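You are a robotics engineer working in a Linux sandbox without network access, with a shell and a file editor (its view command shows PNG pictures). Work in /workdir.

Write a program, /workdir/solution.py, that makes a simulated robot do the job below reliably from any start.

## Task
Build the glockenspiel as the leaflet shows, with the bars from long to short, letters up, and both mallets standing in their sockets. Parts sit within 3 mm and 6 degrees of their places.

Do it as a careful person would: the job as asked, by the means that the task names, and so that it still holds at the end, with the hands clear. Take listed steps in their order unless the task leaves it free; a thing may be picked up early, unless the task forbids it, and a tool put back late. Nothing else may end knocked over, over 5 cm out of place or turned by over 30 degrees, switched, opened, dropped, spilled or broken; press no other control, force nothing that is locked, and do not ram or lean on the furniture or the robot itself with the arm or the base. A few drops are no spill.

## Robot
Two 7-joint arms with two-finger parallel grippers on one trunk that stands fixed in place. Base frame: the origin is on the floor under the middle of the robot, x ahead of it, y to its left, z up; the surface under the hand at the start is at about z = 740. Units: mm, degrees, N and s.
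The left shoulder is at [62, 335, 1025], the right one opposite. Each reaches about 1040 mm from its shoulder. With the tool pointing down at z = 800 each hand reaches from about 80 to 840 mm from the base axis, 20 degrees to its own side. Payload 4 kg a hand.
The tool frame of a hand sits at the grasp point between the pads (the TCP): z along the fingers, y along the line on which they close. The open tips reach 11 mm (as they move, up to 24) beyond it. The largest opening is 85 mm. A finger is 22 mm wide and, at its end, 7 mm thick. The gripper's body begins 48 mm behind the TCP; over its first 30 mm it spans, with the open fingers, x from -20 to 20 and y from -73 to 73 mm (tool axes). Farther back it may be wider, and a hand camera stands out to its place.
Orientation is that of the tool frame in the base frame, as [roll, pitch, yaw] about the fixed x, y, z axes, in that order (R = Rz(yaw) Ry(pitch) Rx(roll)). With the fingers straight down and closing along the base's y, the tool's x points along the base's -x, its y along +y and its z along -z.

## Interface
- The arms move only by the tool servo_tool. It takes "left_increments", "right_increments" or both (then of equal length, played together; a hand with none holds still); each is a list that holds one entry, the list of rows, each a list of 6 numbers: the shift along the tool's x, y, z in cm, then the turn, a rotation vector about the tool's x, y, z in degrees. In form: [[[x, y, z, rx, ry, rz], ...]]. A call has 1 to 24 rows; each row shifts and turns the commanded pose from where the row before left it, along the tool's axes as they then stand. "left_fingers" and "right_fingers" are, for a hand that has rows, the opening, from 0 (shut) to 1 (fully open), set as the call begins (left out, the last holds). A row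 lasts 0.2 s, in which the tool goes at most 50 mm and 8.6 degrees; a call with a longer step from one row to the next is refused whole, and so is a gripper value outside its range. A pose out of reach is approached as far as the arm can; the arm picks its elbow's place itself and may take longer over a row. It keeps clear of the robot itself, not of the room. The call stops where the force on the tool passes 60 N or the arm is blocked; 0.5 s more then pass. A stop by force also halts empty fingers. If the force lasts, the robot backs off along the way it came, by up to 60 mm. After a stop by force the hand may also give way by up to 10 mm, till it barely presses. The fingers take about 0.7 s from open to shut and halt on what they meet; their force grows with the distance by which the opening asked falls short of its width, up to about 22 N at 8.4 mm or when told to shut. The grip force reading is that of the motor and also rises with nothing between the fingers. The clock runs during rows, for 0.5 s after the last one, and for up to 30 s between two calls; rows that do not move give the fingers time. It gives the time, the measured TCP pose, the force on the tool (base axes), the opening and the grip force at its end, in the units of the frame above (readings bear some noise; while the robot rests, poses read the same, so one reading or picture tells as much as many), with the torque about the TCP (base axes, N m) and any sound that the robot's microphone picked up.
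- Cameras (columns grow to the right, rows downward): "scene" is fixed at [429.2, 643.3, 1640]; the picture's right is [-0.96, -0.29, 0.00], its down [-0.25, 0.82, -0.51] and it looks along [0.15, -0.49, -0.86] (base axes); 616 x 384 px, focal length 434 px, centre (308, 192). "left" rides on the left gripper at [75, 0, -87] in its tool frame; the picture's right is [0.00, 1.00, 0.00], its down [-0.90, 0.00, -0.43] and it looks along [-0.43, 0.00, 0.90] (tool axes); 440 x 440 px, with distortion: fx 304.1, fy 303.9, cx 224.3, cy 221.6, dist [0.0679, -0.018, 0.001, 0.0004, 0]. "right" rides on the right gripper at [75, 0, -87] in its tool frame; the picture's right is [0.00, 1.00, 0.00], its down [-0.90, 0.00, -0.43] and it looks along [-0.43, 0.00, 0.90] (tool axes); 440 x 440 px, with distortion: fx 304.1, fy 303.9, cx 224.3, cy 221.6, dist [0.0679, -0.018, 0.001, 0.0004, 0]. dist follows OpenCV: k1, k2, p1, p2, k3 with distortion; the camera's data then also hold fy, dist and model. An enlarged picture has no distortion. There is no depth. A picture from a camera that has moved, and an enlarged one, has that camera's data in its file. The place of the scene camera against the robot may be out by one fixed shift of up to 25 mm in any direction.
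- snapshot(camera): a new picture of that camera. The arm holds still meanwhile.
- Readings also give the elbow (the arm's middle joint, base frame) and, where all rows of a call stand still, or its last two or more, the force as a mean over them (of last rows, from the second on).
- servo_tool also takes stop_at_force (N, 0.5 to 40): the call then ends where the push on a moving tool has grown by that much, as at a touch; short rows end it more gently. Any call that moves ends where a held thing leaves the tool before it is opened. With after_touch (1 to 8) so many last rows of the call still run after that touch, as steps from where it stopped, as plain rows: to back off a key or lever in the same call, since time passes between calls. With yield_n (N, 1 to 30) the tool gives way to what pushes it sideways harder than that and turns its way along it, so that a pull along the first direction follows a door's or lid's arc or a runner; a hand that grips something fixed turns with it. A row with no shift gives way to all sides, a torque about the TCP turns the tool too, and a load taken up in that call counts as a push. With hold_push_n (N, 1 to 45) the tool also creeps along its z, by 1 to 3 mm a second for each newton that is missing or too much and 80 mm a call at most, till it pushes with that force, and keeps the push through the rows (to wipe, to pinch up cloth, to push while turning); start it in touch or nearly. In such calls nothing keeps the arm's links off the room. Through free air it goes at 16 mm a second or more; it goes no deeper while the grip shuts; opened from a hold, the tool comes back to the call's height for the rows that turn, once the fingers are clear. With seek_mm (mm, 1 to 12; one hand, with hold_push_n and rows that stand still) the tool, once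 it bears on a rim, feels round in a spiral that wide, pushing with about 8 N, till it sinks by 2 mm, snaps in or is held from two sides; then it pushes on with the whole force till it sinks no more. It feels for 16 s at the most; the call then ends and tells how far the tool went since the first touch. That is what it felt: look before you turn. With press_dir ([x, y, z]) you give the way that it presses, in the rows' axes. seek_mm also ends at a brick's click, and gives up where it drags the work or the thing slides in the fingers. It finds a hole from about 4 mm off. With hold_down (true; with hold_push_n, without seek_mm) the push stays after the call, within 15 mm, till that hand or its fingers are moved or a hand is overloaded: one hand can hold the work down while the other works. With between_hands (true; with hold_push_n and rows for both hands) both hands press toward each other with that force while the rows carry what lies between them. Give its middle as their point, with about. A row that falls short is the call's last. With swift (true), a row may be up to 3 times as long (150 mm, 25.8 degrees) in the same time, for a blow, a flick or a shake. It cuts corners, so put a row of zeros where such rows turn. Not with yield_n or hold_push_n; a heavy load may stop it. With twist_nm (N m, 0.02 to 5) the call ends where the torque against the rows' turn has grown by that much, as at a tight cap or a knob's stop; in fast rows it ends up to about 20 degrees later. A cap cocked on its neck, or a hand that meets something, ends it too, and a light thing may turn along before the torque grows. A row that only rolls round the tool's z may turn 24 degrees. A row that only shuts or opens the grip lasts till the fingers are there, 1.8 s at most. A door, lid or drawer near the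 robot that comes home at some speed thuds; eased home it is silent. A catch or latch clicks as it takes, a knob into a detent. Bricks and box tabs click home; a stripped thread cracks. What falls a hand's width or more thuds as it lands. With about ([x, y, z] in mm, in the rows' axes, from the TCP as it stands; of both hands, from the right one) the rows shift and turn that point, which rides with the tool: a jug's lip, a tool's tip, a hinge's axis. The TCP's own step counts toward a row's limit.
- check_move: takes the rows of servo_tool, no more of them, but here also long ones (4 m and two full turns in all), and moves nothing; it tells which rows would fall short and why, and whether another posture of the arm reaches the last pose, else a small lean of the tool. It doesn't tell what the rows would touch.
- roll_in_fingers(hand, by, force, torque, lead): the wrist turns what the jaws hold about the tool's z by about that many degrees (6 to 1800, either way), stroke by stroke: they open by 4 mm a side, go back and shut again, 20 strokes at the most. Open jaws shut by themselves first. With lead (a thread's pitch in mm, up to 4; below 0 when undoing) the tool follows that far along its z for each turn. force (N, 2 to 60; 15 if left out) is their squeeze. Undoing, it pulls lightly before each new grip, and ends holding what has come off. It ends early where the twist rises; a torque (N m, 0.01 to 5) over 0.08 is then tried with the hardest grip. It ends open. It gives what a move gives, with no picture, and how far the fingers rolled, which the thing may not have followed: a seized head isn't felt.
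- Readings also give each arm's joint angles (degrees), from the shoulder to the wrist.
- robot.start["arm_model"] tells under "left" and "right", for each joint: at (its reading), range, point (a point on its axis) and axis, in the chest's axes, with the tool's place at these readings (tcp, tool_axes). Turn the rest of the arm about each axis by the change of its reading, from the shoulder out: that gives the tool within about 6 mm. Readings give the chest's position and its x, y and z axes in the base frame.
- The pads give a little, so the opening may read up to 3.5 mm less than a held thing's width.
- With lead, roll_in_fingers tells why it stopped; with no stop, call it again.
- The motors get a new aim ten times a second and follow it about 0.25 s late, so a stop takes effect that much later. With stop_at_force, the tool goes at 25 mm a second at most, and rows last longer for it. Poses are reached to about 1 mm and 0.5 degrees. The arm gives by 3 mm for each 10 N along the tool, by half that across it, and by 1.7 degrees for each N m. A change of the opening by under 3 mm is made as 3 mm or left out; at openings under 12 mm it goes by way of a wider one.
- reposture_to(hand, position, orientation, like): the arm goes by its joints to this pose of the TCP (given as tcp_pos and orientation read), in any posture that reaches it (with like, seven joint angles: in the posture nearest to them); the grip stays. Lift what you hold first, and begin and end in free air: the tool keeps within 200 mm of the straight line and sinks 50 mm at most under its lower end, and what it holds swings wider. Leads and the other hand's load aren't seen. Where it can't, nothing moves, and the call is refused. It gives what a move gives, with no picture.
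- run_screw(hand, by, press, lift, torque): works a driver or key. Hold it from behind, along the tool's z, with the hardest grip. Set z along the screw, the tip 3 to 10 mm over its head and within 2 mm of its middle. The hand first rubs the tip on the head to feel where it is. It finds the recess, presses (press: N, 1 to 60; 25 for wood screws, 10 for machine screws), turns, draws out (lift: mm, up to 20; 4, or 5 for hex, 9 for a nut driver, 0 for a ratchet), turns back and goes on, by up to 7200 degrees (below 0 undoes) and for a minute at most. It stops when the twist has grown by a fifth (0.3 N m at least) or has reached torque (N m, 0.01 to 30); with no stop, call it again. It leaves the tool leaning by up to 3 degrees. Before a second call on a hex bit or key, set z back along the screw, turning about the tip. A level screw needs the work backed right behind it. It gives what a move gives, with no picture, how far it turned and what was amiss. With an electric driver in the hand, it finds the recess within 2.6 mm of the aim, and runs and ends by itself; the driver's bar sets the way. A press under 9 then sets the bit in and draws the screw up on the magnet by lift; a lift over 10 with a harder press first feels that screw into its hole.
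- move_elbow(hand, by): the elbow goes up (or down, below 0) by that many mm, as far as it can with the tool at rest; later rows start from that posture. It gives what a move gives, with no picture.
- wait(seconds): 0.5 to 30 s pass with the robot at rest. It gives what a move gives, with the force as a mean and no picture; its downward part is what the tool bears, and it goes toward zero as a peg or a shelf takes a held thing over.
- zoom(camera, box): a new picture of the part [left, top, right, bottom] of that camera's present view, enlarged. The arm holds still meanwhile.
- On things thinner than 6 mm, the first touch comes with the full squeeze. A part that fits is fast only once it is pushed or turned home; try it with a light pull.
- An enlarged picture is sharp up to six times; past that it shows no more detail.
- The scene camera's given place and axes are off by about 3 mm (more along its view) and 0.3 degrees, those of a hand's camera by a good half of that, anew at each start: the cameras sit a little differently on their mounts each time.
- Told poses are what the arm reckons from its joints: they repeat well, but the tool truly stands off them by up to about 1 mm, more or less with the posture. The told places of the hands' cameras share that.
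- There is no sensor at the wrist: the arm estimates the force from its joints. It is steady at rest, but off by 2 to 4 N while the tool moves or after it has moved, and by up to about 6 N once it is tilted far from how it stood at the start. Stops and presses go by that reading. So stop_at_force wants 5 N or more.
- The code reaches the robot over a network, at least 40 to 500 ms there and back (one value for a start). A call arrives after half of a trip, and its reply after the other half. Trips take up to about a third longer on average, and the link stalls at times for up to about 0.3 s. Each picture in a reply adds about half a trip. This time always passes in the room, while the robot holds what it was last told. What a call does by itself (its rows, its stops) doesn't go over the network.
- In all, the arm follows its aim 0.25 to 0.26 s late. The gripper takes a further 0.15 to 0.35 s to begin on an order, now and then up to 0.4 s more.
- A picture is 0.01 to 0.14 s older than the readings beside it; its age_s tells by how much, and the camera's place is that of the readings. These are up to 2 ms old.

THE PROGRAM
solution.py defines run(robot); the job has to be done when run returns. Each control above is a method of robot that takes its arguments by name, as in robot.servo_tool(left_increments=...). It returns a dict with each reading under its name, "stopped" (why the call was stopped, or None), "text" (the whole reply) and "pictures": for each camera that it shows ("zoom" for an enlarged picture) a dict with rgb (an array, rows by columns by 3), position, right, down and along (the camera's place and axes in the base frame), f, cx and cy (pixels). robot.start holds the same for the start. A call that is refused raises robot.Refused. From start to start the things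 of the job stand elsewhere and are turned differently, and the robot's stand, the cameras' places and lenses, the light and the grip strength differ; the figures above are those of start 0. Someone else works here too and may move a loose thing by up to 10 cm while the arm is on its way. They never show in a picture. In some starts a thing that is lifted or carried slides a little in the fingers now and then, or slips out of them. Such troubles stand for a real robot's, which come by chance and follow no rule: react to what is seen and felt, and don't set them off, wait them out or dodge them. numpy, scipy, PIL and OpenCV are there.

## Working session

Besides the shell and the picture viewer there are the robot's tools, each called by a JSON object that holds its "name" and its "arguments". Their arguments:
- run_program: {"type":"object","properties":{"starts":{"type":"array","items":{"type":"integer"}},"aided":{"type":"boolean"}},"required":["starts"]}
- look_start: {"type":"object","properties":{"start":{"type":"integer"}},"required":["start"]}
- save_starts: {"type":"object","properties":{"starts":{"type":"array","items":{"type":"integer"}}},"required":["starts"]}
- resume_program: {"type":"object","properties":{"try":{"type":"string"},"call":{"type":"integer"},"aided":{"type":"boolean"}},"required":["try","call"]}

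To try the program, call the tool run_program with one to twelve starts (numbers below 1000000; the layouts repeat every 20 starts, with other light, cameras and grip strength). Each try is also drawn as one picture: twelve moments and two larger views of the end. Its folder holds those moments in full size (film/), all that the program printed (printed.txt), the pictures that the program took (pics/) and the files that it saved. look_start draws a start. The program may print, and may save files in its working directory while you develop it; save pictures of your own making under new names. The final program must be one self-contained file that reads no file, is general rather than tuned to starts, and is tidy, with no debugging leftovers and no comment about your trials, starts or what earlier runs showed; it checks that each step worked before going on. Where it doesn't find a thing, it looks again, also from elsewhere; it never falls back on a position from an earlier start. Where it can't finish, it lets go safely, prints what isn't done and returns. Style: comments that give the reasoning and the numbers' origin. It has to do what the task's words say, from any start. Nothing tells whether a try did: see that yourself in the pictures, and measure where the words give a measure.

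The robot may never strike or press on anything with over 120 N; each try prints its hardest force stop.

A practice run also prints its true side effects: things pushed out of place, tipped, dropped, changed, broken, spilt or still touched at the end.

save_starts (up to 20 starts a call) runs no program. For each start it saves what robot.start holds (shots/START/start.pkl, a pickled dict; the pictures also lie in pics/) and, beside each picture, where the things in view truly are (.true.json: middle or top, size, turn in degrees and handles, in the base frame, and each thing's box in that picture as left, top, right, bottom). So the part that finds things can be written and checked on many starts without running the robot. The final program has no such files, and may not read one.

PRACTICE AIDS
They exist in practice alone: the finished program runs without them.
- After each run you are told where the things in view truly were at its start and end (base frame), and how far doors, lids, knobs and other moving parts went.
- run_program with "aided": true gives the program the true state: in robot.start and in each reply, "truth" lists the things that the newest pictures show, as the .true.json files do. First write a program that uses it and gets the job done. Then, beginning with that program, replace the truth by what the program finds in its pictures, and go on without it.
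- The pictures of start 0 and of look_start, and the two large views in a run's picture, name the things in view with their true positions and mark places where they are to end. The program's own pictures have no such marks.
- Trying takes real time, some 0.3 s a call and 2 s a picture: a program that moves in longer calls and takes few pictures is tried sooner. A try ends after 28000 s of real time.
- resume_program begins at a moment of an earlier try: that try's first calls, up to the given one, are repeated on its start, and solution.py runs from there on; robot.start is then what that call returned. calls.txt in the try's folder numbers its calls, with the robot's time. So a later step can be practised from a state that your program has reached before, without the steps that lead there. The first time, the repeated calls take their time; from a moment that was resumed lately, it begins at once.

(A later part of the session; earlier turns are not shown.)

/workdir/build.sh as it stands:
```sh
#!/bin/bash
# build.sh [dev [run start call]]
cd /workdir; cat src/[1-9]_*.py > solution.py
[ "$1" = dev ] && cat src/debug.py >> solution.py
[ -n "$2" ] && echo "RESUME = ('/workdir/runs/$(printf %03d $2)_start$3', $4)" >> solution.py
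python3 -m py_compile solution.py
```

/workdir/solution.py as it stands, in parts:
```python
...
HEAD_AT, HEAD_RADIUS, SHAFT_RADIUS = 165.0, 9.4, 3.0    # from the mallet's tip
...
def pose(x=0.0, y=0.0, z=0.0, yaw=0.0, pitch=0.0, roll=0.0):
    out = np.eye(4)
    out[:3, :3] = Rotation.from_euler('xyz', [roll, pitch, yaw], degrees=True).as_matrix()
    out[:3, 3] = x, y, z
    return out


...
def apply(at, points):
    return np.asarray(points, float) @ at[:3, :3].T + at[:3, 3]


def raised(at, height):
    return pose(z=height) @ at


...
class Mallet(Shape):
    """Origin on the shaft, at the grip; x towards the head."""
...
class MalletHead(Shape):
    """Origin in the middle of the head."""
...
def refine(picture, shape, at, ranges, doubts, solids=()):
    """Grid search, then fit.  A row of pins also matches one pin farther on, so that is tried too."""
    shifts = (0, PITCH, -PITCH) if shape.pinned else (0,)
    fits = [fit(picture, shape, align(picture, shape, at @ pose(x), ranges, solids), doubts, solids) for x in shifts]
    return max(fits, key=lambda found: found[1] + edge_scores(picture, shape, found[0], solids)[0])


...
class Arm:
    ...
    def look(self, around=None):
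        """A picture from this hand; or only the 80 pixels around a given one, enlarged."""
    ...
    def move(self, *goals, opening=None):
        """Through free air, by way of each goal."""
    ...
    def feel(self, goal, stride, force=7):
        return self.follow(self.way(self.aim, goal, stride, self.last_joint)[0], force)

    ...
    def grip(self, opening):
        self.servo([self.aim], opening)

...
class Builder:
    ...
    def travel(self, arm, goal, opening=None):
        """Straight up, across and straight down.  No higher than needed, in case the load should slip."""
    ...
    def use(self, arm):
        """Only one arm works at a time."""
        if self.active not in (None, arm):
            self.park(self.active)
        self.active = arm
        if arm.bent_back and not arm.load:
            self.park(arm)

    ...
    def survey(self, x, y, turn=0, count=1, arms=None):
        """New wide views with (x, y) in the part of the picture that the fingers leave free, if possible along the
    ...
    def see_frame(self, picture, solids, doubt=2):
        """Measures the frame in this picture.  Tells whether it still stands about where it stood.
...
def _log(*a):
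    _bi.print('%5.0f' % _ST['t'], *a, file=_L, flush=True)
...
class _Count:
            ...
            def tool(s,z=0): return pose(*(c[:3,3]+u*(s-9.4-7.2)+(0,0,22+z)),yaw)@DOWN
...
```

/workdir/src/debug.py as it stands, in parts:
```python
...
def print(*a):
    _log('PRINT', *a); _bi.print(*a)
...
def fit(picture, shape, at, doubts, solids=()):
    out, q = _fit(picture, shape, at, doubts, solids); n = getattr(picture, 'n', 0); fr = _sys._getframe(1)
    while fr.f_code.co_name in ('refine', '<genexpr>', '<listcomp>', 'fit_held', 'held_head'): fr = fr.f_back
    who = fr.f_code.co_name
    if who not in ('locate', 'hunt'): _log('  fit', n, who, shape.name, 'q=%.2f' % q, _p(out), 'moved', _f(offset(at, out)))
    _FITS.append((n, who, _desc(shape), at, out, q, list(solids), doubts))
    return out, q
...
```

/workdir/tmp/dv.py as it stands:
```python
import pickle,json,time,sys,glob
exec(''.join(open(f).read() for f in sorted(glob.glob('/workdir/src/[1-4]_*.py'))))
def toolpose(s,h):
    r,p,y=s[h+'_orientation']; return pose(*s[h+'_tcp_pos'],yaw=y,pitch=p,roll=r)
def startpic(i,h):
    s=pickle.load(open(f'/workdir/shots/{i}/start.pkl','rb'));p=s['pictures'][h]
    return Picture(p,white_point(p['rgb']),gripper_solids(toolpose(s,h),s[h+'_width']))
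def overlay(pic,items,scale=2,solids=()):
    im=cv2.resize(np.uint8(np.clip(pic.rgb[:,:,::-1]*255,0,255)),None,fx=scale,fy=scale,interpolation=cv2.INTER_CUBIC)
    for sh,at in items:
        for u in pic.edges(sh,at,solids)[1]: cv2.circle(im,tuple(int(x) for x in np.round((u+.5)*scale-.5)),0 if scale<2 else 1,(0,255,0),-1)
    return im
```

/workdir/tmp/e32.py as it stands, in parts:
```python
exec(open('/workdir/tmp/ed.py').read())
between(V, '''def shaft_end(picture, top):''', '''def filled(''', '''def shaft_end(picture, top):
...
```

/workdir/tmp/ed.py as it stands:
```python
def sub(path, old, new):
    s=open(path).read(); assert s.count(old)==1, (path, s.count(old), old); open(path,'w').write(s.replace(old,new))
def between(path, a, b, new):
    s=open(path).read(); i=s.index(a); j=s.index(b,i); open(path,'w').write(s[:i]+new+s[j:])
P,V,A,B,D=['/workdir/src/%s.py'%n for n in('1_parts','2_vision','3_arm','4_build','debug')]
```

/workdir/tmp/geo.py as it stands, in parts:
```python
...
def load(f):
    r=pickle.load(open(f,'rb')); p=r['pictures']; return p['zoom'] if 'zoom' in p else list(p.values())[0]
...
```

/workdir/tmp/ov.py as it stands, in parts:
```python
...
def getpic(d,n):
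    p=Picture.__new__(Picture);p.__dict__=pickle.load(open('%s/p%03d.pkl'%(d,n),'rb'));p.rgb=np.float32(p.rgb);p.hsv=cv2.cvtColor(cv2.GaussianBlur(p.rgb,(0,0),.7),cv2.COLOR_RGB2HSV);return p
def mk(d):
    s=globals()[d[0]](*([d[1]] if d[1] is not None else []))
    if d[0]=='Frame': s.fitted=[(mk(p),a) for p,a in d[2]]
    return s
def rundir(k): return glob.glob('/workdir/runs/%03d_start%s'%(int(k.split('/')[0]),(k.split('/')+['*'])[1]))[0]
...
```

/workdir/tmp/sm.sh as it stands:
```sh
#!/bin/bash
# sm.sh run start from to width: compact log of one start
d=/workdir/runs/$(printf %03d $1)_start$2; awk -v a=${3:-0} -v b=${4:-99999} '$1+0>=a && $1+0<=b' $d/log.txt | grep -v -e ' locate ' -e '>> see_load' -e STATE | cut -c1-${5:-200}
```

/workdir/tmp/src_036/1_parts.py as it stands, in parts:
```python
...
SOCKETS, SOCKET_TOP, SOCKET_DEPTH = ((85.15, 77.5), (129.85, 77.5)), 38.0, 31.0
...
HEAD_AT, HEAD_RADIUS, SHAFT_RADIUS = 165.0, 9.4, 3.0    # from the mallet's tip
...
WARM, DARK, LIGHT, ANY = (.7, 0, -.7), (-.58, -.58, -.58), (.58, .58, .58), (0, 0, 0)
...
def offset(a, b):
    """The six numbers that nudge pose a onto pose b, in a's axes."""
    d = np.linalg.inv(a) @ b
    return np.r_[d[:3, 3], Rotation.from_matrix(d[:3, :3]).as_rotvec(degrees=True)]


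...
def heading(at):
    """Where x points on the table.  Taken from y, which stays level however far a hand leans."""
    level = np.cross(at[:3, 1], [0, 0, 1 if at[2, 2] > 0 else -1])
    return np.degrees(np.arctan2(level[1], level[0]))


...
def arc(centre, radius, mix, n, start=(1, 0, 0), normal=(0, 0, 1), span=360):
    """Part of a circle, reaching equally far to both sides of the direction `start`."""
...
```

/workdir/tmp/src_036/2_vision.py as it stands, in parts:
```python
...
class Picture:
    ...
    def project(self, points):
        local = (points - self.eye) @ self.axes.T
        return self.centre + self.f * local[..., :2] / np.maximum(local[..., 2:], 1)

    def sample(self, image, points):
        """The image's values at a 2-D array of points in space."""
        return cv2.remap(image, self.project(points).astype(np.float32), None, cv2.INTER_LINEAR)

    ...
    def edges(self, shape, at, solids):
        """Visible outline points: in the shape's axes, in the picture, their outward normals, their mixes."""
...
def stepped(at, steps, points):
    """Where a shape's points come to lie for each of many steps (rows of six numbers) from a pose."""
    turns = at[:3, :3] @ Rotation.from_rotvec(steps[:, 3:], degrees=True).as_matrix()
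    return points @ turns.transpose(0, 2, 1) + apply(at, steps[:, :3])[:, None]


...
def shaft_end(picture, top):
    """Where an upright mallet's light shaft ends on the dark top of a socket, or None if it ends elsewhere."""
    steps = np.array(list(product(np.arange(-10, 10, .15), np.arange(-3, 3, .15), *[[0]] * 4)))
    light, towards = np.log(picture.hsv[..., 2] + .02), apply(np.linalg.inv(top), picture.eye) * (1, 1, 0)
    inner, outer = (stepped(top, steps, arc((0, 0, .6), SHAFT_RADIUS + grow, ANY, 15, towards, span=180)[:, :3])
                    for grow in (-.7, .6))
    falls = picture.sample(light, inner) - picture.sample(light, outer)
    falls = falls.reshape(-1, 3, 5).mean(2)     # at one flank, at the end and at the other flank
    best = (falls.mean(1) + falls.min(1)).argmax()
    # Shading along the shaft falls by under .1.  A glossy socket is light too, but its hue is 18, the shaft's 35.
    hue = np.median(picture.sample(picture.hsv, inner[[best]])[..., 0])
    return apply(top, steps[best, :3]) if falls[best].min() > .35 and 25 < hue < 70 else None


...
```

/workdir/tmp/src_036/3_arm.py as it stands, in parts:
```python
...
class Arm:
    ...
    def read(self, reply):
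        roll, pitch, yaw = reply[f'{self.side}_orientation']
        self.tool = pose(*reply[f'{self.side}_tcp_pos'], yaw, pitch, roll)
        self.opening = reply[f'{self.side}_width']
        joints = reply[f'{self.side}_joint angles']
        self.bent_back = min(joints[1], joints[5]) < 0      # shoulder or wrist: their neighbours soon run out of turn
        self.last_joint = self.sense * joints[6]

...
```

View /workdir/tmp/a.png

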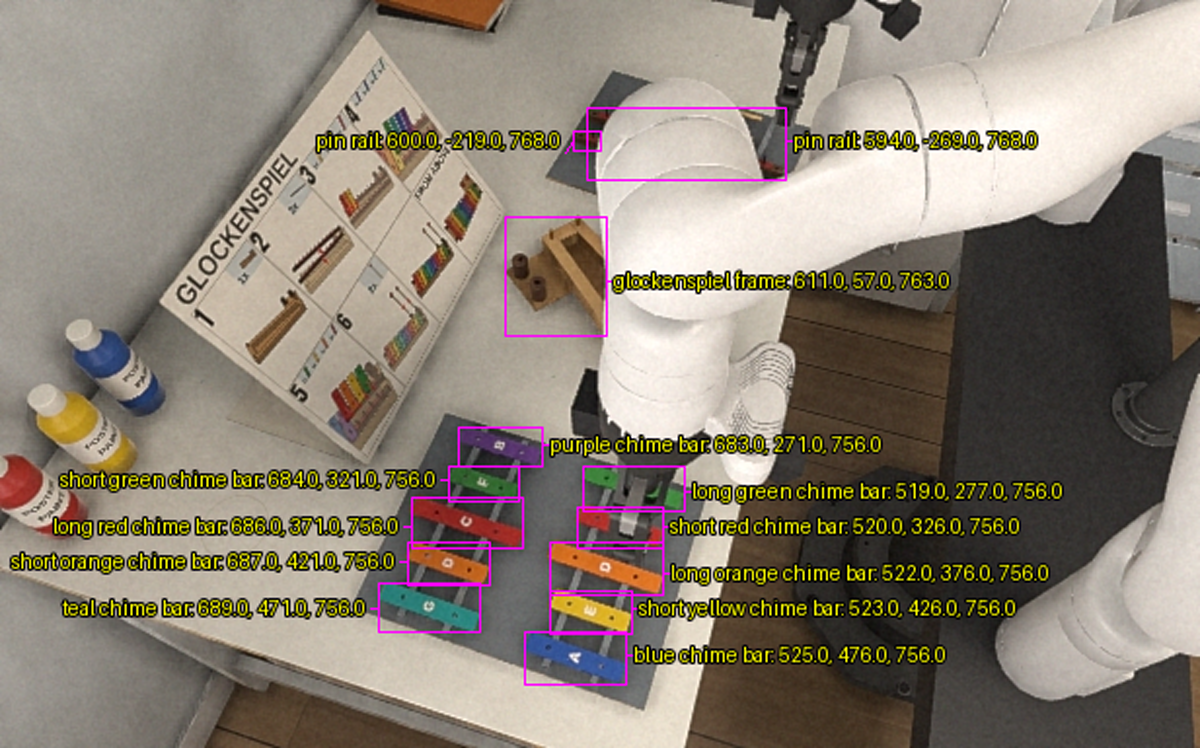

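```bash
cd /workdir && cp -r src tmp/src_037 && cat > tmp/wig.py <<'E'
ONLY=True
def _m1(self,seat,tag):
    c = apply(self.frame_at, (90, 50, 0))
    for picture in self.survey(*c[:2], 0, arms=[self.active]) or self.survey(*c[:2], 0):
        self.see_frame(picture,[],3)
        want = self.frame_at @ seat @ pose(*Mallet.head)
        head, q2 = refine(picture, MalletHead(), want, (0, 10, 10, 0, 0, 0), (.01, 9, 9, 0, 0, 0))
        v=(head-want)[:3,3]; y=_ST['planted'][:3,1]; x=np.cross(y,(0,0,1))
        _log('LEAN',tag,picture.n,'x %.1f y %.1f h=%.1f'%(v@x,v@y,np.linalg.norm(v[:2])))
_seated=Builder.seated
def _seated2(self,arm,part,seat):
    rel=np.linalg.inv(self.frame_at)@arm.tool; _ST['planted']=arm.tool; rng=np.random.default_rng(len(self.standing))
    ok=_seated(self,arm,part,seat); _m1(self,seat,'first')
    for k in range(8):
        d1,d2=((5,2),(4,2.5))[k%2]
        self.use(arm); tool=self.frame_at@rel; head=apply(self.frame_at@seat,Mallet.head)
        at=tool.copy(); at[:3,3]=head-12*tool[:3,2]
        self.travel(arm,at@pose(z=-55),32); arm.move(at); gap=arm.opening/2-HEAD_RADIUS; s=1 if k%4<2 else -1
        arm.look()
        arm.feel(at@pose(y=s*(gap+d1)),2); arm.feel(at@pose(y=-s*(gap+d2)),2); arm.move(at,at@pose(z=-55))
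        _m1(self,seat,'wiggle %+d %g %g'%(s,d1,d2))
        if k<7:
            self.use(arm); tool=self.frame_at@rel
            self.travel(arm,raised(tool,3)@pose(z=-55),22); arm.move(raised(tool,3)); arm.grip(0)
            arm.move(pose(*rng.uniform(-2,2,2))@arm.aim); arm.grip(16); arm.move(arm.aim@pose(z=-55))
            _m1(self,seat,'random')
    return ok
Builder.seated=_seated2
E
./build.sh dev && cat tmp/wig.py >> solution.py
```

```text
(no output)
```

{"name": "run_program", "arguments": {"starts": [67,64], "aided": true}}

```text
start 67: the program ran to its end; ended at 854 s after 360 calls; force stops 0; side effects: none; picture: runs/040_start67/film.png
truly, at the start (base frame, mm): glockenspiel frame middle [504.0, -47.0, 763.0], turned -36.0 degrees; pin rail middle [468.0, -329.0, 768.0], turned -7.0 degrees; pin rail middle [498.0, -373.0, 768.0], turned -8.0 degrees; long red chime bar middle [598.0, 271.0, 756.0], turned -90.0 degrees; long orange chime bar middle [434.0, 271.0, 756.0], turned -90.0 degrees; long yellow chime bar middle [430.0, -260.0, 756.0], turned -98.0 degrees; long green chime bar middle [434.0, 171.0, 756.0], turned -90.0 degrees; teal chime bar middle [598.0, 371.0, 756.0], turned -90.0 degrees; blue chime bar middle [434.0, 371.0, 756.0], turned -90.0 degrees; purple chime bar middle [598.0, 171.0, 756.0], turned -90.0 degrees; short red chime bar middle [434.0, 221.0, 756.0], turned -90.0 degrees; short orange chime bar middle [598.0, 321.0, 756.0], turned -90.0 degrees; short yellow chime bar middle [434.0, 321.0, 756.0], turned -90.0 degrees; short green chime bar middle [598.0, 221.0, 756.0], turned -90.0 degrees; wooden mallet middle [488.0, -424.0, 757.0], turned -98.0 degrees; wooden mallet middle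 [482.0, -469.0, 757.0], turned -98.0 degrees
truly, at the end (base frame, mm): glockenspiel frame middle [501.0, -49.0, 763.0], turned -37.0 degrees; pin rail middle [468.0, -329.0, 768.0], turned -7.0 degrees; pin rail middle [498.0, -374.0, 768.0], turned -8.0 degrees; long red chime bar middle [598.0, 271.0, 756.0], turned -90.0 degrees; long orange chime bar middle [434.0, 271.0, 756.0], turned -90.0 degrees; long yellow chime bar middle [430.0, -261.0, 756.0], turned -98.0 degrees; long green chime bar middle [434.0, 171.0, 756.0], turned -90.0 degrees; teal chime bar middle [598.0, 371.0, 756.0], turned -90.0 degrees; blue chime bar middle [434.0, 371.0, 756.0], turned -90.0 degrees; purple chime bar middle [598.0, 171.0, 756.0], turned -90.0 degrees; short red chime bar middle [434.0, 221.0, 756.0], turned -90.0 degrees; short orange chime bar middle [598.0, 321.0, 756.0], turned -90.0 degrees; short yellow chime bar middle [434.0, 321.0, 756.0], turned -90.0 degrees; short green chime bar middle [598.0, 221.0, 756.0], turned -90.0 degrees; wooden mallet middle [604.0, -57.0, 834.0], turned 20.0 degrees; wooden mallet middle [640.0, -84.0, 834.0], turned 20.0 degrees
Not put on: 130 mm red bar, 125 mm orange bar, 120 mm yellow bar, 115 mm green bar, 110 mm teal bar, 105 mm blue bar, 100 mm purple bar, 95 mm red bar, 90 mm orange bar, 85 mm yellow bar, 80 mm green bar, mallet, mallet

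start 64: the program ran to its end; ended at 704 s after 308 calls; force stops 0; side effects: none; picture: runs/040_start64/film.png
truly, at the start (base frame, mm): glockenspiel frame middle [607.0, -65.0, 763.0], turned 4.0 degrees; pin rail middle [647.0, -274.0, 768.0], turned 5.0 degrees; pin rail middle [606.0, -359.0, 768.0], turned -7.0 degrees; long red chime bar middle [670.0, 265.0, 756.0], turned -92.0 degrees; long orange chime bar middle [506.0, 271.0, 756.0], turned -92.0 degrees; long yellow chime bar middle [537.0, -247.0, 756.0], turned -97.0 degrees; long green chime bar middle [503.0, 171.0, 756.0], turned -92.0 degrees; teal chime bar middle [674.0, 365.0, 756.0], turned -92.0 degrees; blue chime bar middle [510.0, 371.0, 756.0], turned -92.0 degrees; purple chime bar middle [667.0, 165.0, 756.0], turned -92.0 degrees; short red chime bar middle [505.0, 221.0, 756.0], turned -92.0 degrees; short orange chime bar middle [672.0, 315.0, 756.0], turned -92.0 degrees; short yellow chime bar middle [508.0, 321.0, 756.0], turned -92.0 degrees; short green chime bar middle [669.0, 215.0, 756.0], turned -92.0 degrees; wooden mallet middle [598.0, -411.0, 757.0], turned -97.0 degrees; wooden mallet middle [592.0, -455.0, 757.0], turned -97.0 degrees
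truly, at the end (base frame, mm): glockenspiel frame middle [615.0, -64.0, 763.0], turned 1.0 degrees; pin rail middle [647.0, -273.0, 768.0], turned 5.0 degrees; pin rail middle [607.0, -358.0, 768.0], turned -7.0 degrees; long red chime bar middle [670.0, 265.0, 756.0], turned -92.0 degrees; long orange chime bar middle [506.0, 271.0, 756.0], turned -92.0 degrees; long yellow chime bar middle [537.0, -246.0, 756.0], turned -97.0 degrees; long green chime bar middle [503.0, 171.0, 756.0], turned -92.0 degrees; teal chime bar middle [674.0, 365.0, 756.0], turned -92.0 degrees; purple chime bar middle [667.0, 165.0, 756.0], turned -92.0 degrees; short orange chime bar middle [672.0, 315.0, 756.0], turned -92.0 degrees; wooden mallet middle [701.0, -7.0, 834.0], turned 12.0 degrees; wooden mallet middle [746.0, -6.0, 834.0], turned -11.0 degrees; rail and mallet board middle [607.0, -355.0, 748.0], turned -97.0 degrees; closet door middle [477.0, -766.0, 1056.0], slid to 880.0 (shut 0.0, open 880.0); chime bar board middle [588.0, 268.0, 747.0], turned -92.0 degrees
truly, parts that move: closet door slides from 0 (shut) to 880 (open) mm: 880 at the start, 880 to 880 on the way, 880 at the end
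Not put on: 130 mm red bar, 125 mm orange bar, 120 mm yellow bar, 115 mm green bar, 110 mm teal bar, 105 mm blue bar, 100 mm purple bar, 95 mm red bar, 90 mm orange bar, 85 mm yellow bar, 80 mm green bar, mallet, mallet
```

```bash
cd /workdir && for s in 67 64; do echo $s; grep -E "LEAN|PRINT|Error" runs/040_start$s/log.txt | cut -c7-90 | sed 's/LEAN //' | paste - - ; done
```

```text
67
first 16 x -0.7 y -1.5 h=1.7	wiggle +1 5 2 18 x -1.3 y -2.3 h=2.7
random 19 x -3.0 y 3.4 h=4.6	wiggle +1 4 2.5 21 x -4.7 y -2.4 h=5.3
random 22 x -0.3 y -4.3 h=4.3	wiggle -1 5 2 24 x -0.6 y 4.1 h=4.2
random 25 x 4.8 y -0.6 h=4.8	wiggle -1 4 2.5 27 x 0.6 y -4.4 h=4.5
random 28 x 2.4 y -4.1 h=4.7	wiggle +1 5 2 30 x 4.1 y -2.3 h=4.7
random 31 x 2.6 y 4.0 h=4.8	wiggle +1 4 2.5 33 x 3.9 y -2.9 h=4.8
random 34 x 4.7 y 0.6 h=4.7	wiggle -1 5 2 36 x 4.0 y 2.3 h=4.6
random 37 x 5.0 y -0.2 h=5.0	wiggle -1 4 2.5 39 x 3.3 y 3.0 h=4.5
first 47 x 4.5 y -0.3 h=4.5	wiggle +1 5 2 49 x 4.2 y -1.8 h=4.5
random 50 x 2.8 y -2.7 h=3.9	wiggle +1 4 2.5 52 x 2.0 y -3.3 h=3.8
random 53 x -0.1 y -3.3 h=3.3	wiggle -1 5 2 55 x 4.3 y 2.3 h=4.9
random 56 x 1.5 y -3.8 h=4.0	wiggle -1 4 2.5 58 x 4.0 y 2.7 h=4.9
random 59 x 4.1 y 0.0 h=4.1	wiggle +1 5 2 61 x 4.1 y -1.8 h=4.5
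random 62 x 2.1 y -3.9 h=4.5	wiggle +1 4 2.5 64 x 4.0 y -2.5 h=4.7
random 65 x 4.1 y -2.0 h=4.6	wiggle -1 5 2 67 x 2.9 y 1.7 h=3.4
random 68 x 3.9 y -2.8 h=4.8	wiggle -1 4 2.5 70 x 3.9 y 3.4 h=5.1
PRINT Not put on: 130 mm red bar, 125 mm orange bar, 120 mm yellow bar, 115 mm green	
64
first 10 x 2.1 y 1.4 h=2.5	wiggle +1 5 2 12 x -4.0 y 1.6 h=4.3
random 13 x -4.1 y 0.9 h=4.2	wiggle +1 4 2.5 15 x -0.2 y -5.2 h=5.2
random 16 x 0.6 y -0.5 h=0.8	wiggle -1 5 2 18 x 0.1 y 1.8 h=1.8
random 19 x -1.5 y 4.2 h=4.5	wiggle -1 4 2.5 21 x -2.2 y 3.4 h=4.1
random 22 x -2.7 y 1.9 h=3.3	wiggle +1 5 2 24 x -4.2 y -2.9 h=5.1
random 25 x -2.9 y 2.8 h=4.1	wiggle +1 4 2.5 27 x -0.2 y -3.2 h=3.2
random 28 x 2.8 y 1.4 h=3.2	wiggle -1 5 2 30 x 3.8 y 1.1 h=4.0
random 31 x 3.3 y 0.5 h=3.4	wiggle -1 4 2.5 33 x -1.0 y -5.5 h=5.6
first 41 x -4.5 y -3.1 h=5.4	wiggle +1 5 2 43 x -3.6 y 2.8 h=4.6
random 44 x -4.5 y 1.2 h=4.7	wiggle +1 4 2.5 46 x -2.8 y -3.3 h=4.3
random 47 x -3.6 y -0.9 h=3.7	wiggle -1 5 2 49 x -1.7 y 1.6 h=2.4
random 50 x 0.4 y -2.8 h=2.9	wiggle -1 4 2.5 52 x -1.5 y 2.7 h=3.1
random 53 x 4.9 y -2.4 h=5.5	wiggle +1 5 2 55 x 1.2 y -3.6 h=3.8
random 56 x 0.1 y -0.3 h=0.3	wiggle +1 4 2.5 58 x 1.5 y -5.0 h=5.2
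random 59 x -1.3 y -5.7 h=5.8	wiggle -1 5 2 61 x 2.5 y 2.2 h=3.4
random 62 x 0.6 y 3.3 h=3.3	wiggle -1 4 2.5 64 x -2.5 y 2.5 h=3.6
PRINT Not put on: 130 mm red bar, 125 mm orange bar, 120 mm yellow bar, 115 mm green	
```

```bash
cd /workdir && ./build.sh dev && python3 tmp/ov.py 37/64 0.9 3 81 84 87 && cat > tmp/y2.py <<'E'
exec(open('/workdir/tmp/ov.py').read().split("if __name__")[0])
d=rundir('37/64');F=pickle.load(open(d+'/fits.pkl','rb'))
for n in (81,84,87):
    picture=getpic(d,n)
    fr=[f for f in F if f[0]<n and f[1]=='see_frame'][-1][4]
    hole=min((apply(fr,(x,y,SOCKET_TOP)) for x,y in SOCKETS),key=lambda h:np.linalg.norm(picture.project(h)-220))
    top=pose(*hole,yaw=heading(picture.tool))
    steps = np.array(list(product(np.arange(-10, 10, .15), np.arange(-3, 3, .15), *[[0]] * 4)))
    light, towards = np.log(picture.hsv[..., 2] + .02), apply(np.linalg.inv(top), picture.eye) * (1, 1, 0)
    inner, outer = (stepped(top, steps, arc((0, 0, .6), SHAFT_RADIUS + grow, ANY, 15, towards, span=180)[:, :3]) for grow in (-.7, .6))
    falls = picture.sample(light, inner) - picture.sample(light, outer)
    falls = falls.reshape(-1, 3, 5).mean(2)
    best = (falls.mean(1) + falls.min(1)).argmax()
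    print(n,steps[best,:2],falls[best],np.median(picture.sample(picture.hsv, inner[[best]])[0],0),np.median(picture.sample(picture.hsv, outer[[best]])[0],0))
E
python3 tmp/y2.py
```

```text
81 [-0.7  0.3] [0.9809488 1.0157654 1.0062796] [91.07594     0.10818328  0.97025585] [29.438448    0.505769    0.33943498]
84 [-0.7  -0.15] [1.056118  1.1803958 1.089752 ] [82.51425     0.11533158  0.9597345 ] [29.921806    0.46972054  0.3029756 ]
87 [-0.7 -0.3] [1.143831  1.2669134 1.1563932] [55.34961    0.1406697  0.9142556] [29.412308    0.4964241   0.26137948]
```

View /workdir/tmp/a.png

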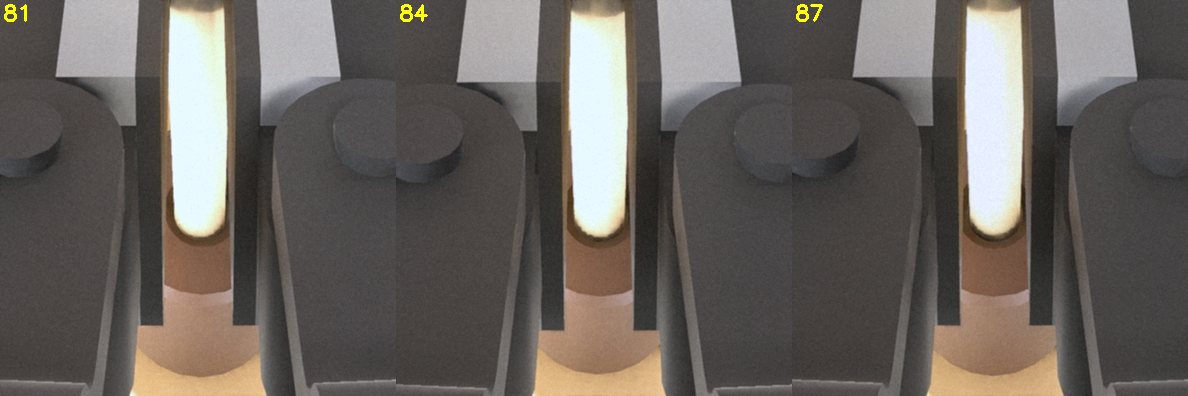

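```bash
cd /workdir && cat > tmp/y3.py <<'E'
exec(open('/workdir/tmp/ov.py').read().split("if __name__")[0])
import re
from multiprocessing import Pool
def one(d):
    out=[]
    try: F=pickle.load(open(d+'/fits.pkl','rb'))
    except Exception: return out
    for m in re.finditer(r'fit (\d+) see_foot (.*)',open(d+'/log.txt').read()):
        n=int(m.group(1)); picture=getpic(d,n)
        frs=[f for f in F if f[0]<n and f[1]=='see_frame' and f[5]>.55]
        if not frs: continue
        fr=max([f for f in frs if f[0]==frs[-1][0]],key=lambda f:f[5])[4]
        hole=min((apply(fr,(x,y,SOCKET_TOP)) for x,y in SOCKETS),key=lambda h:np.linalg.norm(picture.project(h)-220))
        top=pose(*hole,yaw=heading(picture.tool))
        steps = np.array(list(product(np.arange(-10, 10, .15), np.arange(-3, 3, .15), *[[0]] * 4)))
        light, towards = np.log(picture.hsv[..., 2] + .02), apply(np.linalg.inv(top), picture.eye) * (1, 1, 0)
        inner, outer = (stepped(top, steps, arc((0, 0, .6), SHAFT_RADIUS + grow, ANY, 15, towards, span=180)[:, :3]) for grow in (-.7, .6))
        falls = picture.sample(light, inner) - picture.sample(light, outer)
        falls = falls.reshape(-1, 3, 5).mean(2)
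        best = (falls.mean(1) + falls.min(1)).argmax()
        out.append((d[-11:],n,picture.opening,*steps[best,:2],falls[best].min(),*np.median(picture.sample(picture.hsv, inner[[best]])[0],0),*np.median(picture.sample(picture.hsv, outer[[best]])[0],0)))
    return out
ds=[d for d in sorted(glob.glob('/workdir/runs/0*')) if int(d.split('/')[-1][:3])>=30]
with Pool(4) as p: R=sum(p.map(one,ds),[])
pickle.dump(R,open('/workdir/tmp/feet.pkl','wb'))
A=np.array([r[2:] for r in R]);print(len(R))
ok=(np.hypot(A[:,1],A[:,2])<3)&(A[:,3]>.5)&(A[:,4]>28)&(A[:,4]<50)
for held in (True,False):
    s=ok&((A[:,0]<10)==held); print('held',held,s.sum()); print(np.round(np.percentile(A[s],[0,5,50,95,100],axis=0),2))
for r,o in zip(R,ok):
    if not o: print(r[0],r[1],' '.join('%.2f'%x for x in r[2:]))
E
python3 tmp/y3.py 2>&1 | cut -c1-140
```

```text
174
held True 100
[[ 5.4  -2.65 -1.2   0.57 29.42  0.26  0.39 24.99  0.38  0.14]
 [ 5.9  -1.46 -0.9   0.69 30.81  0.31  0.47 27.38  0.42  0.15]
 [ 6.   -0.55 -0.3   0.89 34.74  0.4   0.6  29.58  0.48  0.2 ]
 [ 6.1   0.21  0.45  1.14 37.61  0.5   0.8  32.45  0.54  0.3 ]
 [ 6.1   0.95  0.75  1.2  42.74  0.54  0.92 33.19  0.56  0.33]]
held False 59
[[59.6  -2.05 -1.5   0.5  29.95  0.31  0.24 26.75  0.41  0.11]
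 [59.99 -1.9  -1.07  0.54 32.07  0.33  0.25 28.39  0.42  0.12]
 [60.2  -1.15 -0.45  0.71 34.05  0.42  0.41 30.28  0.5   0.18]
 [60.81 -0.55  0.15  0.88 37.63  0.5   0.64 32.15  0.56  0.26]
 [60.9  -0.25  0.3   1.08 38.4   0.54  0.74 32.88  0.62  0.29]]
034_start47 80 6.10 -0.55 -0.75 0.50 32.15 0.46 0.54 29.80 0.48 0.21
034_start49 116 6.00 5.75 2.25 0.37 16.27 0.18 0.60 18.05 0.25 0.33
035_start49 23 6.00 4.40 2.40 0.36 18.13 0.32 0.37 19.97 0.33 0.19
035_start49 26 6.00 4.25 1.35 0.37 18.11 0.32 0.34 21.26 0.38 0.13
035_start49 32 6.00 4.10 -1.05 0.94 36.89 0.37 0.64 26.05 0.43 0.20
036_start54 75 5.80 -7.60 -0.15 0.80 36.54 0.41 0.88 21.73 0.38 0.37
037_start64 81 6.10 -0.70 0.30 0.98 91.08 0.11 0.97 29.44 0.51 0.34
037_start64 84 6.10 -0.70 -0.15 1.06 82.51 0.12 0.96 29.92 0.47 0.30
037_start64 87 6.10 -0.70 -0.30 1.14 55.35 0.14 0.91 29.41 0.50 0.26
037_start68 83 59.90 -0.55 0.30 0.49 32.56 0.50 0.25 30.22 0.57 0.13
037_start74 83 5.40 -4.75 -0.00 0.70 36.16 0.42 0.59 22.97 0.40 0.27
037_start74 87 59.80 -1.15 -1.05 0.45 33.75 0.44 0.35 30.62 0.52 0.18
037_start74 94 59.80 -1.30 -1.05 0.50 35.27 0.35 0.49 31.33 0.43 0.23
038_start68 14 5.90 2.75 -2.25 0.76 32.95 0.47 0.57 22.79 0.53 0.15
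038_start74 15 5.40 -10.00 0.30 0.17 35.59 0.41 0.66 30.76 0.43 0.43
```

```bash
cd /workdir && python3 - <<'E'
exec(open('tmp/ed.py').read())
sub(V,"""    # Shading along the shaft falls by under .1.  A glossy socket is light too, but its hue is 18, the shaft's 35.
    hue = np.median(picture.sample(picture.hsv, inner[[best]])[..., 0])
    return apply(top, steps[best, :3]) if falls[best].min() > .35 and 25 < hue < 70 else None
""","""    # A glossy socket is light too, but its hue is 18.  The shaft's is 35, unless it is so bright that its red clips.
    hue, _, brightness = np.median(picture.sample(picture.hsv, inner[[best]])[0], axis=0)
    sharp = falls[best].min() > .35     # shading along the shaft falls by under .1
    return apply(top, steps[best, :3]) if sharp and (25 < hue < 70 or brightness > .8) else None
""")
E
./build.sh dev; awk 'length>120' src/[1-4]*.py
# anything else that was retried silently in runs 36/37: failed checks and threads, low qualities
for d in runs/03[67]_*; do echo -n "${d:5}: "; grep -cE "<< thread False" $d/log.txt | tr '\n' ' '; grep -cE "<< shows_seated False" $d/log.txt | tr '\n' ' ';  grep -cE "<< insert False" $d/log.txt | tr '\n' ' '; grep -c hunt $d/log.txt | tr '\n' ' '; for w in see_frame see_load shows_seated inspect; do grep -E "fit [0-9]+ $w " $d/log.txt | grep -v "mallet's" | sed -E 's/.*fit ([0-9]+) .*q=([0-9.]+).*/\1 \2/' | awk -v w=$w '{if($2>m[$1])m[$1]=$2} END{x=9;for(k in m) if(m[k]<x){x=m[k];n=k}; printf "%s %.2f@%d  ",w,x,n}'; done; echo; done
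```

```text
036_start54: 1 0 0 4 see_frame 0.76@12  see_load 0.75@37  shows_seated 0.91@20  inspect 0.89@61  
036_start55: 0 0 0 3 see_frame 0.75@18  see_load 0.62@86  shows_seated 0.84@8  inspect 0.65@9  
036_start56: 0 0 0 3 see_frame 0.75@14  see_load 0.65@85  shows_seated 0.86@14  inspect 0.84@55  
036_start57: 1 0 1 12 see_frame 0.79@102  see_load 0.58@105  shows_seated 0.84@21  inspect 0.11@89  
036_start58: 0 0 0 10 see_frame 0.78@75  see_load 0.69@94  shows_seated 0.89@8  inspect 0.84@17  
036_start59: 0 0 0 3 see_frame 0.82@72  see_load 0.73@75  shows_seated 0.82@14  inspect 0.86@9  
036_start60: 0 0 0 0 see_frame 0.73@14  see_load 0.74@80  shows_seated 0.81@14  inspect 0.63@77  
036_start61: 0 0 0 4 see_frame 0.78@69  see_load 0.68@80  shows_seated 0.82@14  inspect 0.91@3  
036_start62: 0 0 0 0 see_frame 0.80@72  see_load 0.75@16  shows_seated 0.82@14  inspect 0.91@3  
036_start63: 0 0 0 0 see_frame 0.74@73  see_load 0.73@14  shows_seated 0.85@9  inspect 0.90@10  
037_start64: 0 0 2 0 see_frame 0.67@8  see_load 0.62@72  shows_seated 0.86@64  inspect 0.79@9  
037_start65: 1 0 1 3 see_frame 0.69@74  see_load 0.71@47  shows_seated 0.81@8  inspect 0.87@3  
037_start66: 0 0 0 1 see_frame 0.78@27  see_load 0.71@85  shows_seated 0.86@64  inspect 0.89@9  
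037_start67: 0 0 0 3 see_frame 0.77@14  see_load 0.73@66  shows_seated 0.89@8  inspect 0.88@3  
037_start68: 0 0 0 0 see_frame 0.74@72  see_load 0.79@72  shows_seated 0.86@8  inspect 0.91@3  
037_start69: 0 0 0 6 see_frame 0.76@11  see_load 0.73@80  shows_seated 0.89@58  inspect 0.89@74  
037_start70: 0 0 0 5 see_frame 0.76@10  see_load 0.70@86  shows_seated 0.83@18  inspect 0.75@3  
037_start71: 0 0 0 19 see_frame 0.74@14  see_load 0.75@106  shows_seated 0.83@8  inspect 0.89@9  
037_start72: 0 0 0 4 see_frame 0.80@69  see_load 0.66@22  shows_seated 0.83@14  inspect 0.88@3  
037_start73: 0 0 0 9 see_frame 0.57@14  see_load 0.70@89  shows_seated 0.86@37  inspect 0.89@9  
037_start74: 1 0 0 5 see_frame 0.75@20  see_load 0.70@45  shows_seated 0.89@58  inspect 0.79@18  
037_start75: 0 0 0 3 see_frame 0.75@18  see_load 0.36@10  shows_seated 0.88@8  inspect 0.88@3  
```

```bash
cd /workdir && cat tmp/gb.py | head -30; tmp/sm.sh 37 73 100 160 200 | grep -E "look|fit 1[2-5]|PRINT|>>" | head -30; python3 tmp/gb.py 37/73 1.6 1 14:see_frame
```

```text
# gb.py run scale cols n.. : refit with current code, colour good/bad points
import sys
exec(open('/workdir/tmp/ov.py').read().split("if __name__")[0])
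def goodbad(p,shape,at,solids):
    pts,uv,normal,mix=p.edges(shape,at,solids)
    ticks=np.arange(-3,3.01,.25)
    prof=cv2.remap(cv2.GaussianBlur(p.rgb,(0,0),.6),np.float32(uv[:,None]+normal[:,None]*ticks[:,None]),None,cv2.INTER_CUBIC)
    st,ticks=contrast(prof[:,:-8]-prof[:,8:],mix[:,None]),ticks[4:-4]
    return uv,st.max(1)>.025,np.abs(ticks[st.argmax(1)])<.9
d=rundir(sys.argv[1]);sc=float(sys.argv[2]);cols=int(sys.argv[3]);F=pickle.load(open(d+'/fits.pkl','rb'));ims=[]
for arg in sys.argv[4:]:
    n,who=(arg.split(':')+['see_frame'])[:2];n=int(n)
    p=getpic(d,n);im=overlay(p,[],sc)
    fs=[f for f in F if f[0]==n and f[1]==who]
    if fs:
        f=max(fs,key=lambda f:f[5]);sh=mk(f[2]);at,q=_fit0([p],sh,f[3],f[7],f[6]) if '_fit0' in globals() else fit(p,sh,f[3],f[7],f[6])
        print(n,who,'old %.2f new %.2f'%(f[5],q),np.round(offset(f[4],at),2))
        for u,a,b in zip(*goodbad(p,sh,at,f[6])): cv2.circle(im,tuple(int(x) for x in np.round((u+.5)*sc-.5)),1,(0,255,0) if a and b else (255,128,0) if a else (255,0,255),-1)
    cv2.putText(im,str(n),(3,20),0,.7,(0,255,255),2);ims.append(im)
while len(ims)%cols: ims.append(im*0)
cv2.imwrite('/workdir/tmp/a.png',np.vstack([np.hstack(ims[k:k+cols]) for k in range(0,len(ims),cols)]))
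  120 look 9 right [415.9 -374.6 930.4|179.9 0.1 0.2] 27.5
  120 >> pick right pin rail  
  120 >> seize right pin rail  
  127 >> lift right
  128 look 10 right [383.8 -374.6 825.5|179.9 0.1 0.3] 14.0
  128 >> insert right pin rail  
  132 look 11 right [380.0 -6.1 905.9|179.9 0.3 61.9] 14.0
  132 >> thread right  
  141 >> swing_on right 
  146 look 12 right [331.3 -35.3 810.5|180.0 0.1 61.8] 14.0
  146   fit 12 see_load pin rail q=0.92 [331.6 -36.8 784.5|0.0 -0.1 61.7] moved [0.24 0.01 0.11 0.01 0.07 0.06]
  150 look 13 right [332.1 -35.9 796.3|180.0 0.1 62.1] 14.0
  150   fit 13 see_load pin rail q=0.89 [332.7 -36.9 770.4|0.1 -0.1 61.9] moved [-0.08 -0.02 0.12 0.02 -0.04 -0.15]
  150 >> seated right pin rail 
  154 >> shows_seated right pin rail 
  154 look 14 right [380.6 -6.8 905.2|180.0 0.0 62.1] 59.7
  154   fit 14 see_frame frame q=0.57 [357.7 -52.3 739.8|-0.0 0.0 -121.4] moved [0.73 0.35 -0.21 0.00 0.00 -0.10]
  154   fit 14 shows_seated pin rail q=0.88 [332.5 -36.9 770.1|-0.9 0.0 -118.1] moved [-0.02 -0.52 -0.19 -0.87 0.01 0.07]
  154 >> put_on 130 mm red bar 
  154 >> find  
  154 >> shift 130 mm red bar  
  154 >> plan 130 mm red bar   
  154 >> free_spots 130 mm red bar
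  154 >> survey  
  159 look 15 right [317.7 0.0 1046.4|180.0 -0.1 0.1] 85.3
  159 >> survey  
14 see_frame old 0.57 new 0.57 [ 0.01  0.01 -0.01  0.   -0.   -0.  ]
```

View /workdir/tmp/a.png

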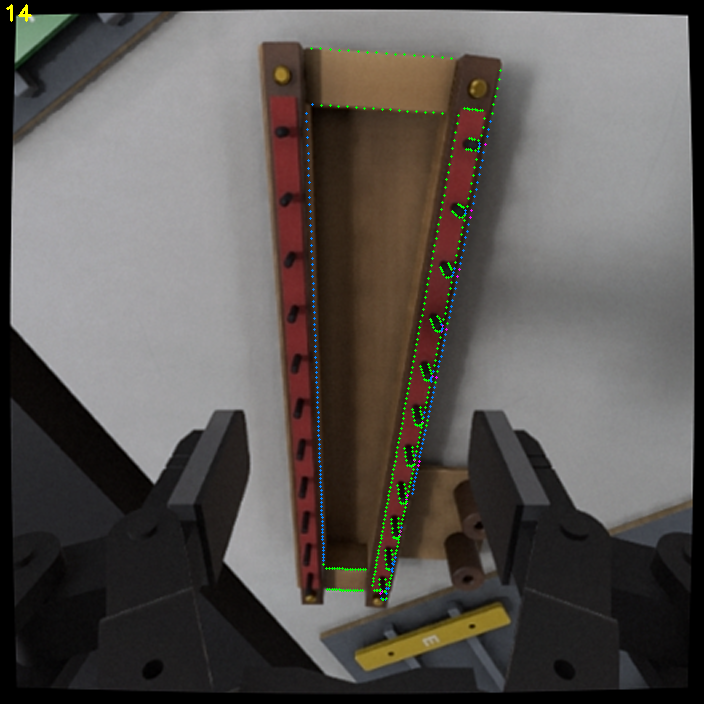

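```bash
cd /workdir && sed -n '/^def slab/,/^class Mallet/p' src/1_parts.py
```

```text
def slab(half_x, half_y, low, high, eye, mix, corner=1.0):
    """Rim of a plate.  Where the eye sees a side face, that face's lower edge is the rim."""
    rows = []
    for s in (1, -1):
        z = low if s * eye[1] > half_y else high
        rows.append(line((corner - half_x, s * half_y, z), (half_x - corner, s * half_y, z), (0, s, 0), mix))
        z = low if s * eye[0] > half_x else high
        rows.append(line((s * half_x, corner - half_y, z), (s * half_x, half_y - corner, z), (s, 0, 0), mix, 1.0))
    return np.vstack(rows)


def moved(outline, at):
    turn = at[:3, :3].T
    return np.hstack([apply(at, outline[:, :3]), outline[:, 3:6] @ turn, outline[:, 6:9] @ turn, outline[:, 9:]])


def tint(colour):
    """The mix that measures how much of this colour a pixel has, whatever its grey."""
    rgb = cv2.cvtColor(np.float32([[[COLOURS[colour][0], 1, 1]]]), cv2.COLOR_HSV2RGB)[0, 0]
    return unit(rgb - rgb.mean())


class Shape:
    """solids: boxes that hide what is behind them.  patches: (colour, boxes), as seen from above.
    rests: heights of the origin when it lies on ribs, table or mat.  slope: its pitch on the table.
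    flips, depth: the headings of a hand that takes it, and how far its tips go under the origin.
    leeway: how far from the origin it can be taken as well.  lining: a colour that lies all along its outline.
    landing: its pose as it is let go, in the axes of the pose that it then settles in."""
    solids = patches = holes = ()
    pinned, flips, leeway, slope, landing, lining = False, (0, 180), 0.0, 0.0, np.eye(4), None

    def outline(self, eye):
        raise NotImplementedError

    def outline_at(self, at, eye, fitted=False):
        """Once a part is fitted, pins fill its holes and hide their rims."""
        rims = [arc((x, 0, self.hole_top), self.hole_radius, self.hole_mix, 12) for x, _, _ in self.holes if not fitted]
        return moved(np.vstack([self.outline(apply(np.linalg.inv(at), eye)), *rims]), at)

    @property
    def ends(self):
        reach = [middle[0, 3] + s * half[0] for middle, half in self.solids for s in (1, -1)]
        return np.array([(min(reach), 0, 0), (max(reach), 0, 0)])

    def solids_at(self, at):
        return [(at @ middle, half) for middle, half in self.solids]


class Bar(Shape):
    """Origin in the middle of the underside; x towards the top of the letter."""
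    width, depth, turns, rests = BAR_WIDTH, 4.5, np.arange(0, 180, 3), (RIBS, 0, MAT)

    def __init__(self, index, backlit=False):
        self.index, self.length = index, 130 - 5 * index
        self.colour = ('red', 'orange', 'yellow', 'green', 'teal', 'blue', 'purple')[index % 7]
        self.letter = 'CDEFGAB'[index % 7]
        self.name, self.leeway = f'{self.length} mm {self.colour} bar', self.length / 2 - 10
        self.holes = np.array([(s * NODE * self.length, 0, 0) for s in (1, -1)])
        self.mix = np.array(ANY) if backlit else tint(self.colour)
        self.hole_top, self.hole_radius, self.hole_mix = BAR_THICK, 2.45, -self.mix
        self.solids = [box((-self.length / 2, self.length / 2), (-10, 10), (0, BAR_THICK))]
        self.patches = [(self.colour, self.solids)]
        # Its place on the frame, with the letter upright for a player who has the long bars on the left.
        self.seat = pose((index - 5) * PITCH, 0, WALL_TOP + FELT_TOP, yaw=90)

    def outline(self, eye):
        return slab(self.length / 2, BAR_WIDTH / 2, .3, BAR_THICK - .3, eye, self.mix, corner=3)


class Rail(Shape):
    """Origin in the middle of the underside.  The two rails are alike, and so are their ends."""
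    name, width, turns, rests = 'pin rail', 13.8, np.arange(0, 180, 1.5), (RIBS, 0, MAT)
    depth = -2          # the tips have to stay over the wall that the rail comes to lie on
    pins, pinned = np.arange(-5, 6) * PITCH * np.hypot(1, SPREAD), True
    holes = np.array([(s * DOWEL_X * np.hypot(1, SPREAD), 0, 0) for s in (1, -1)])
    hole_top, hole_radius, hole_mix = RAIL_TOP, 3.25, DARK
    solids = [box((-152.5, 152.5), (-6.9, 6.9), (0, RAIL_TOP))]
    patches = [('red', [box((-134.8, 134.8), (-5, 5), (RAIL_TOP, FELT_TOP))])]
    seats = [pose(0, s * RAIL_Y, WALL_TOP, yaw=-s * np.degrees(np.arctan(SPREAD))) for s in (1, -1)]

    def outline(self, eye):
        rows = [slab(134.8, 5, RAIL_TOP, FELT_TOP, eye, tint('red'))]
        for x in self.pins:
            away = np.array([x - eye[0], -eye[1], 0]) + 1e-6
            rows.append(arc((x, 0, PIN_TOP - 1.3), 1.9, DARK, 5, away, span=150))    # under the tip's chamfer
            rows.append(rod((x, 0, FELT_TOP), (x, 0, PIN_TOP - 2), 1.9, eye, DARK))
        return np.vstack(rows)


class RailByPin(Rail):
    """A rail that is taken by its middle pin, which is free whatever lies beside the rail."""
    width, flips, depth = 3.8, (90, 270), -FELT_TOP - 2


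class FallenRail(Shape):
    """A rail on its side, with the pins along y.  Origin under the middle of its wooden body."""
    width = 3.8         # it is taken by its middle pin
    name, turns, rests, pinned = 'fallen pin rail', np.arange(0, 360, 1.5), (RIBS, 0, MAT), True
    rail = pose(0, -RAIL_TOP / 2, Rail.width / 2, roll=-90)     # the upright rail's axes
    solids = Rail().solids_at(rail)
    # Set on the edge of its base, 20 degrees short of upright (it would tip over at 43), it rights itself.
    landing = pose(0, Rail.width / 2, roll=-20) @ pose(0, -Rail.width / 2) @ np.linalg.inv(rail)
    patches = [('brown', solids), ('dark', [box((x - 2, x + 2), (9, 23), (5, 9)) for x in Rail.pins])]

    def outline(self, eye):
        body = slab(152.5, RAIL_TOP / 2, .3, Rail.width - .3, eye, WARM)
        body[np.abs(body[:, 6]) > .5, 9:] = ANY     # the ends are often grey with glare
        rows = [body[body[:, 7] < .5]]      # the felt blurs the pins' side
        root, tip, z = FELT_TOP - RAIL_TOP / 2, PIN_TOP - RAIL_TOP / 2, Rail.width / 2
        for x in Rail.pins:
            rows.append(rod((x, root + 2, z), (x, tip - 2, z), 1.9, eye, DARK))
            rows.append(line((x - 1, tip, z), (x + 1, tip, z), (0, 1, 0), DARK))
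        return np.vstack(rows)


class Mallet(Shape):
```

```bash
cd /workdir && cat > tmp/y4.py <<'E'
exec(open('/workdir/tmp/ov.py').read().split("if __name__")[0])
d=rundir('37/73');F=pickle.load(open(d+'/fits.pkl','rb'))
for f in [f for f in F if f[0]==14 and f[1]=='see_frame']:
    p=getpic(d,14);sh=mk(f[2]);at=f[4]
    print(f[5],np.round(apply(np.linalg.inv(at),p.eye)),[(np.round(offset(at,m),1),h) for m,h in f[6]])
    pts,uv,n,mix=p.edges(sh,at,f[6]); s=(pts[:,1]<0)&(abs(pts[:,0])<130); print(len(pts),s.sum(),np.round(pts[s][::20],1))
E
python3 tmp/y4.py
```

```text
0.5714285714285714 [-127.   -7.  255.] [(array([  0.5, -30.7,  37.3,  -0. ,  -0. ,   3.3]), array([154. ,   8.4,   7.5]))]
561 87 [[-129.5  -29.3   30.3]
 [ -69.3  -25.9   30.3]
 [  -9.   -22.5   30.3]
 [  51.2  -19.1   30.3]
 [ 111.4  -15.7   30.3]]
```

```bash
cd /workdir && cat > tmp/y5.py <<'E'
exec(open('/workdir/tmp/ov.py').read().split("if __name__")[0])
import re
from multiprocessing import Pool
def one(d):
    out=[];F=pickle.load(open(d+'/fits.pkl','rb'))
    for m in re.finditer(r'>> shows_seated \w+ .*?(rail|bar|mallet).*\n.*look (\d+)',open(d+'/log.txt').read()):
        n=int(m.group(2));p=getpic(d,n);f=max([f for f in F if f[0]==n and f[1]=='see_frame'],key=lambda f:f[5])
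        at,q=fit(p,mk(f[2]),f[3],f[7],[(a,h+2) for a,h in f[6]])
        out.append((m.group(1),f[5],q,*np.abs(offset(f[4],at))[[0,1,2,5]]))
    return out
with Pool(4) as p: R=sum(p.map(one,sorted(glob.glob('/workdir/runs/03[67]*'))),[])
for k in('rail','bar','mallet'):
    A=np.array([r[1:] for r in R if r[0]==k]);print(k,len(A));print(np.round(np.percentile(A,[0,10,50,100],axis=0),2))
E
python3 tmp/y5.py
```

```text
rail 44
[[0.57 0.65 0.   0.   0.   0.  ]
 [0.75 0.73 0.   0.   0.   0.  ]
 [0.91 0.92 0.01 0.   0.02 0.  ]
 [1.   1.   0.07 0.27 1.29 0.04]]
bar 242
[[0.75 0.76 0.   0.   0.   0.  ]
 [0.83 0.84 0.   0.   0.   0.  ]
 [0.91 0.92 0.   0.   0.01 0.  ]
 [0.96 0.98 0.11 0.07 0.15 0.04]]
mallet 44
[[0.75 0.74 0.   0.   0.   0.  ]
 [0.82 0.84 0.   0.   0.   0.  ]
 [0.91 0.92 0.01 0.01 0.02 0.01]
 [0.98 0.98 0.04 0.04 0.06 0.03]]
```

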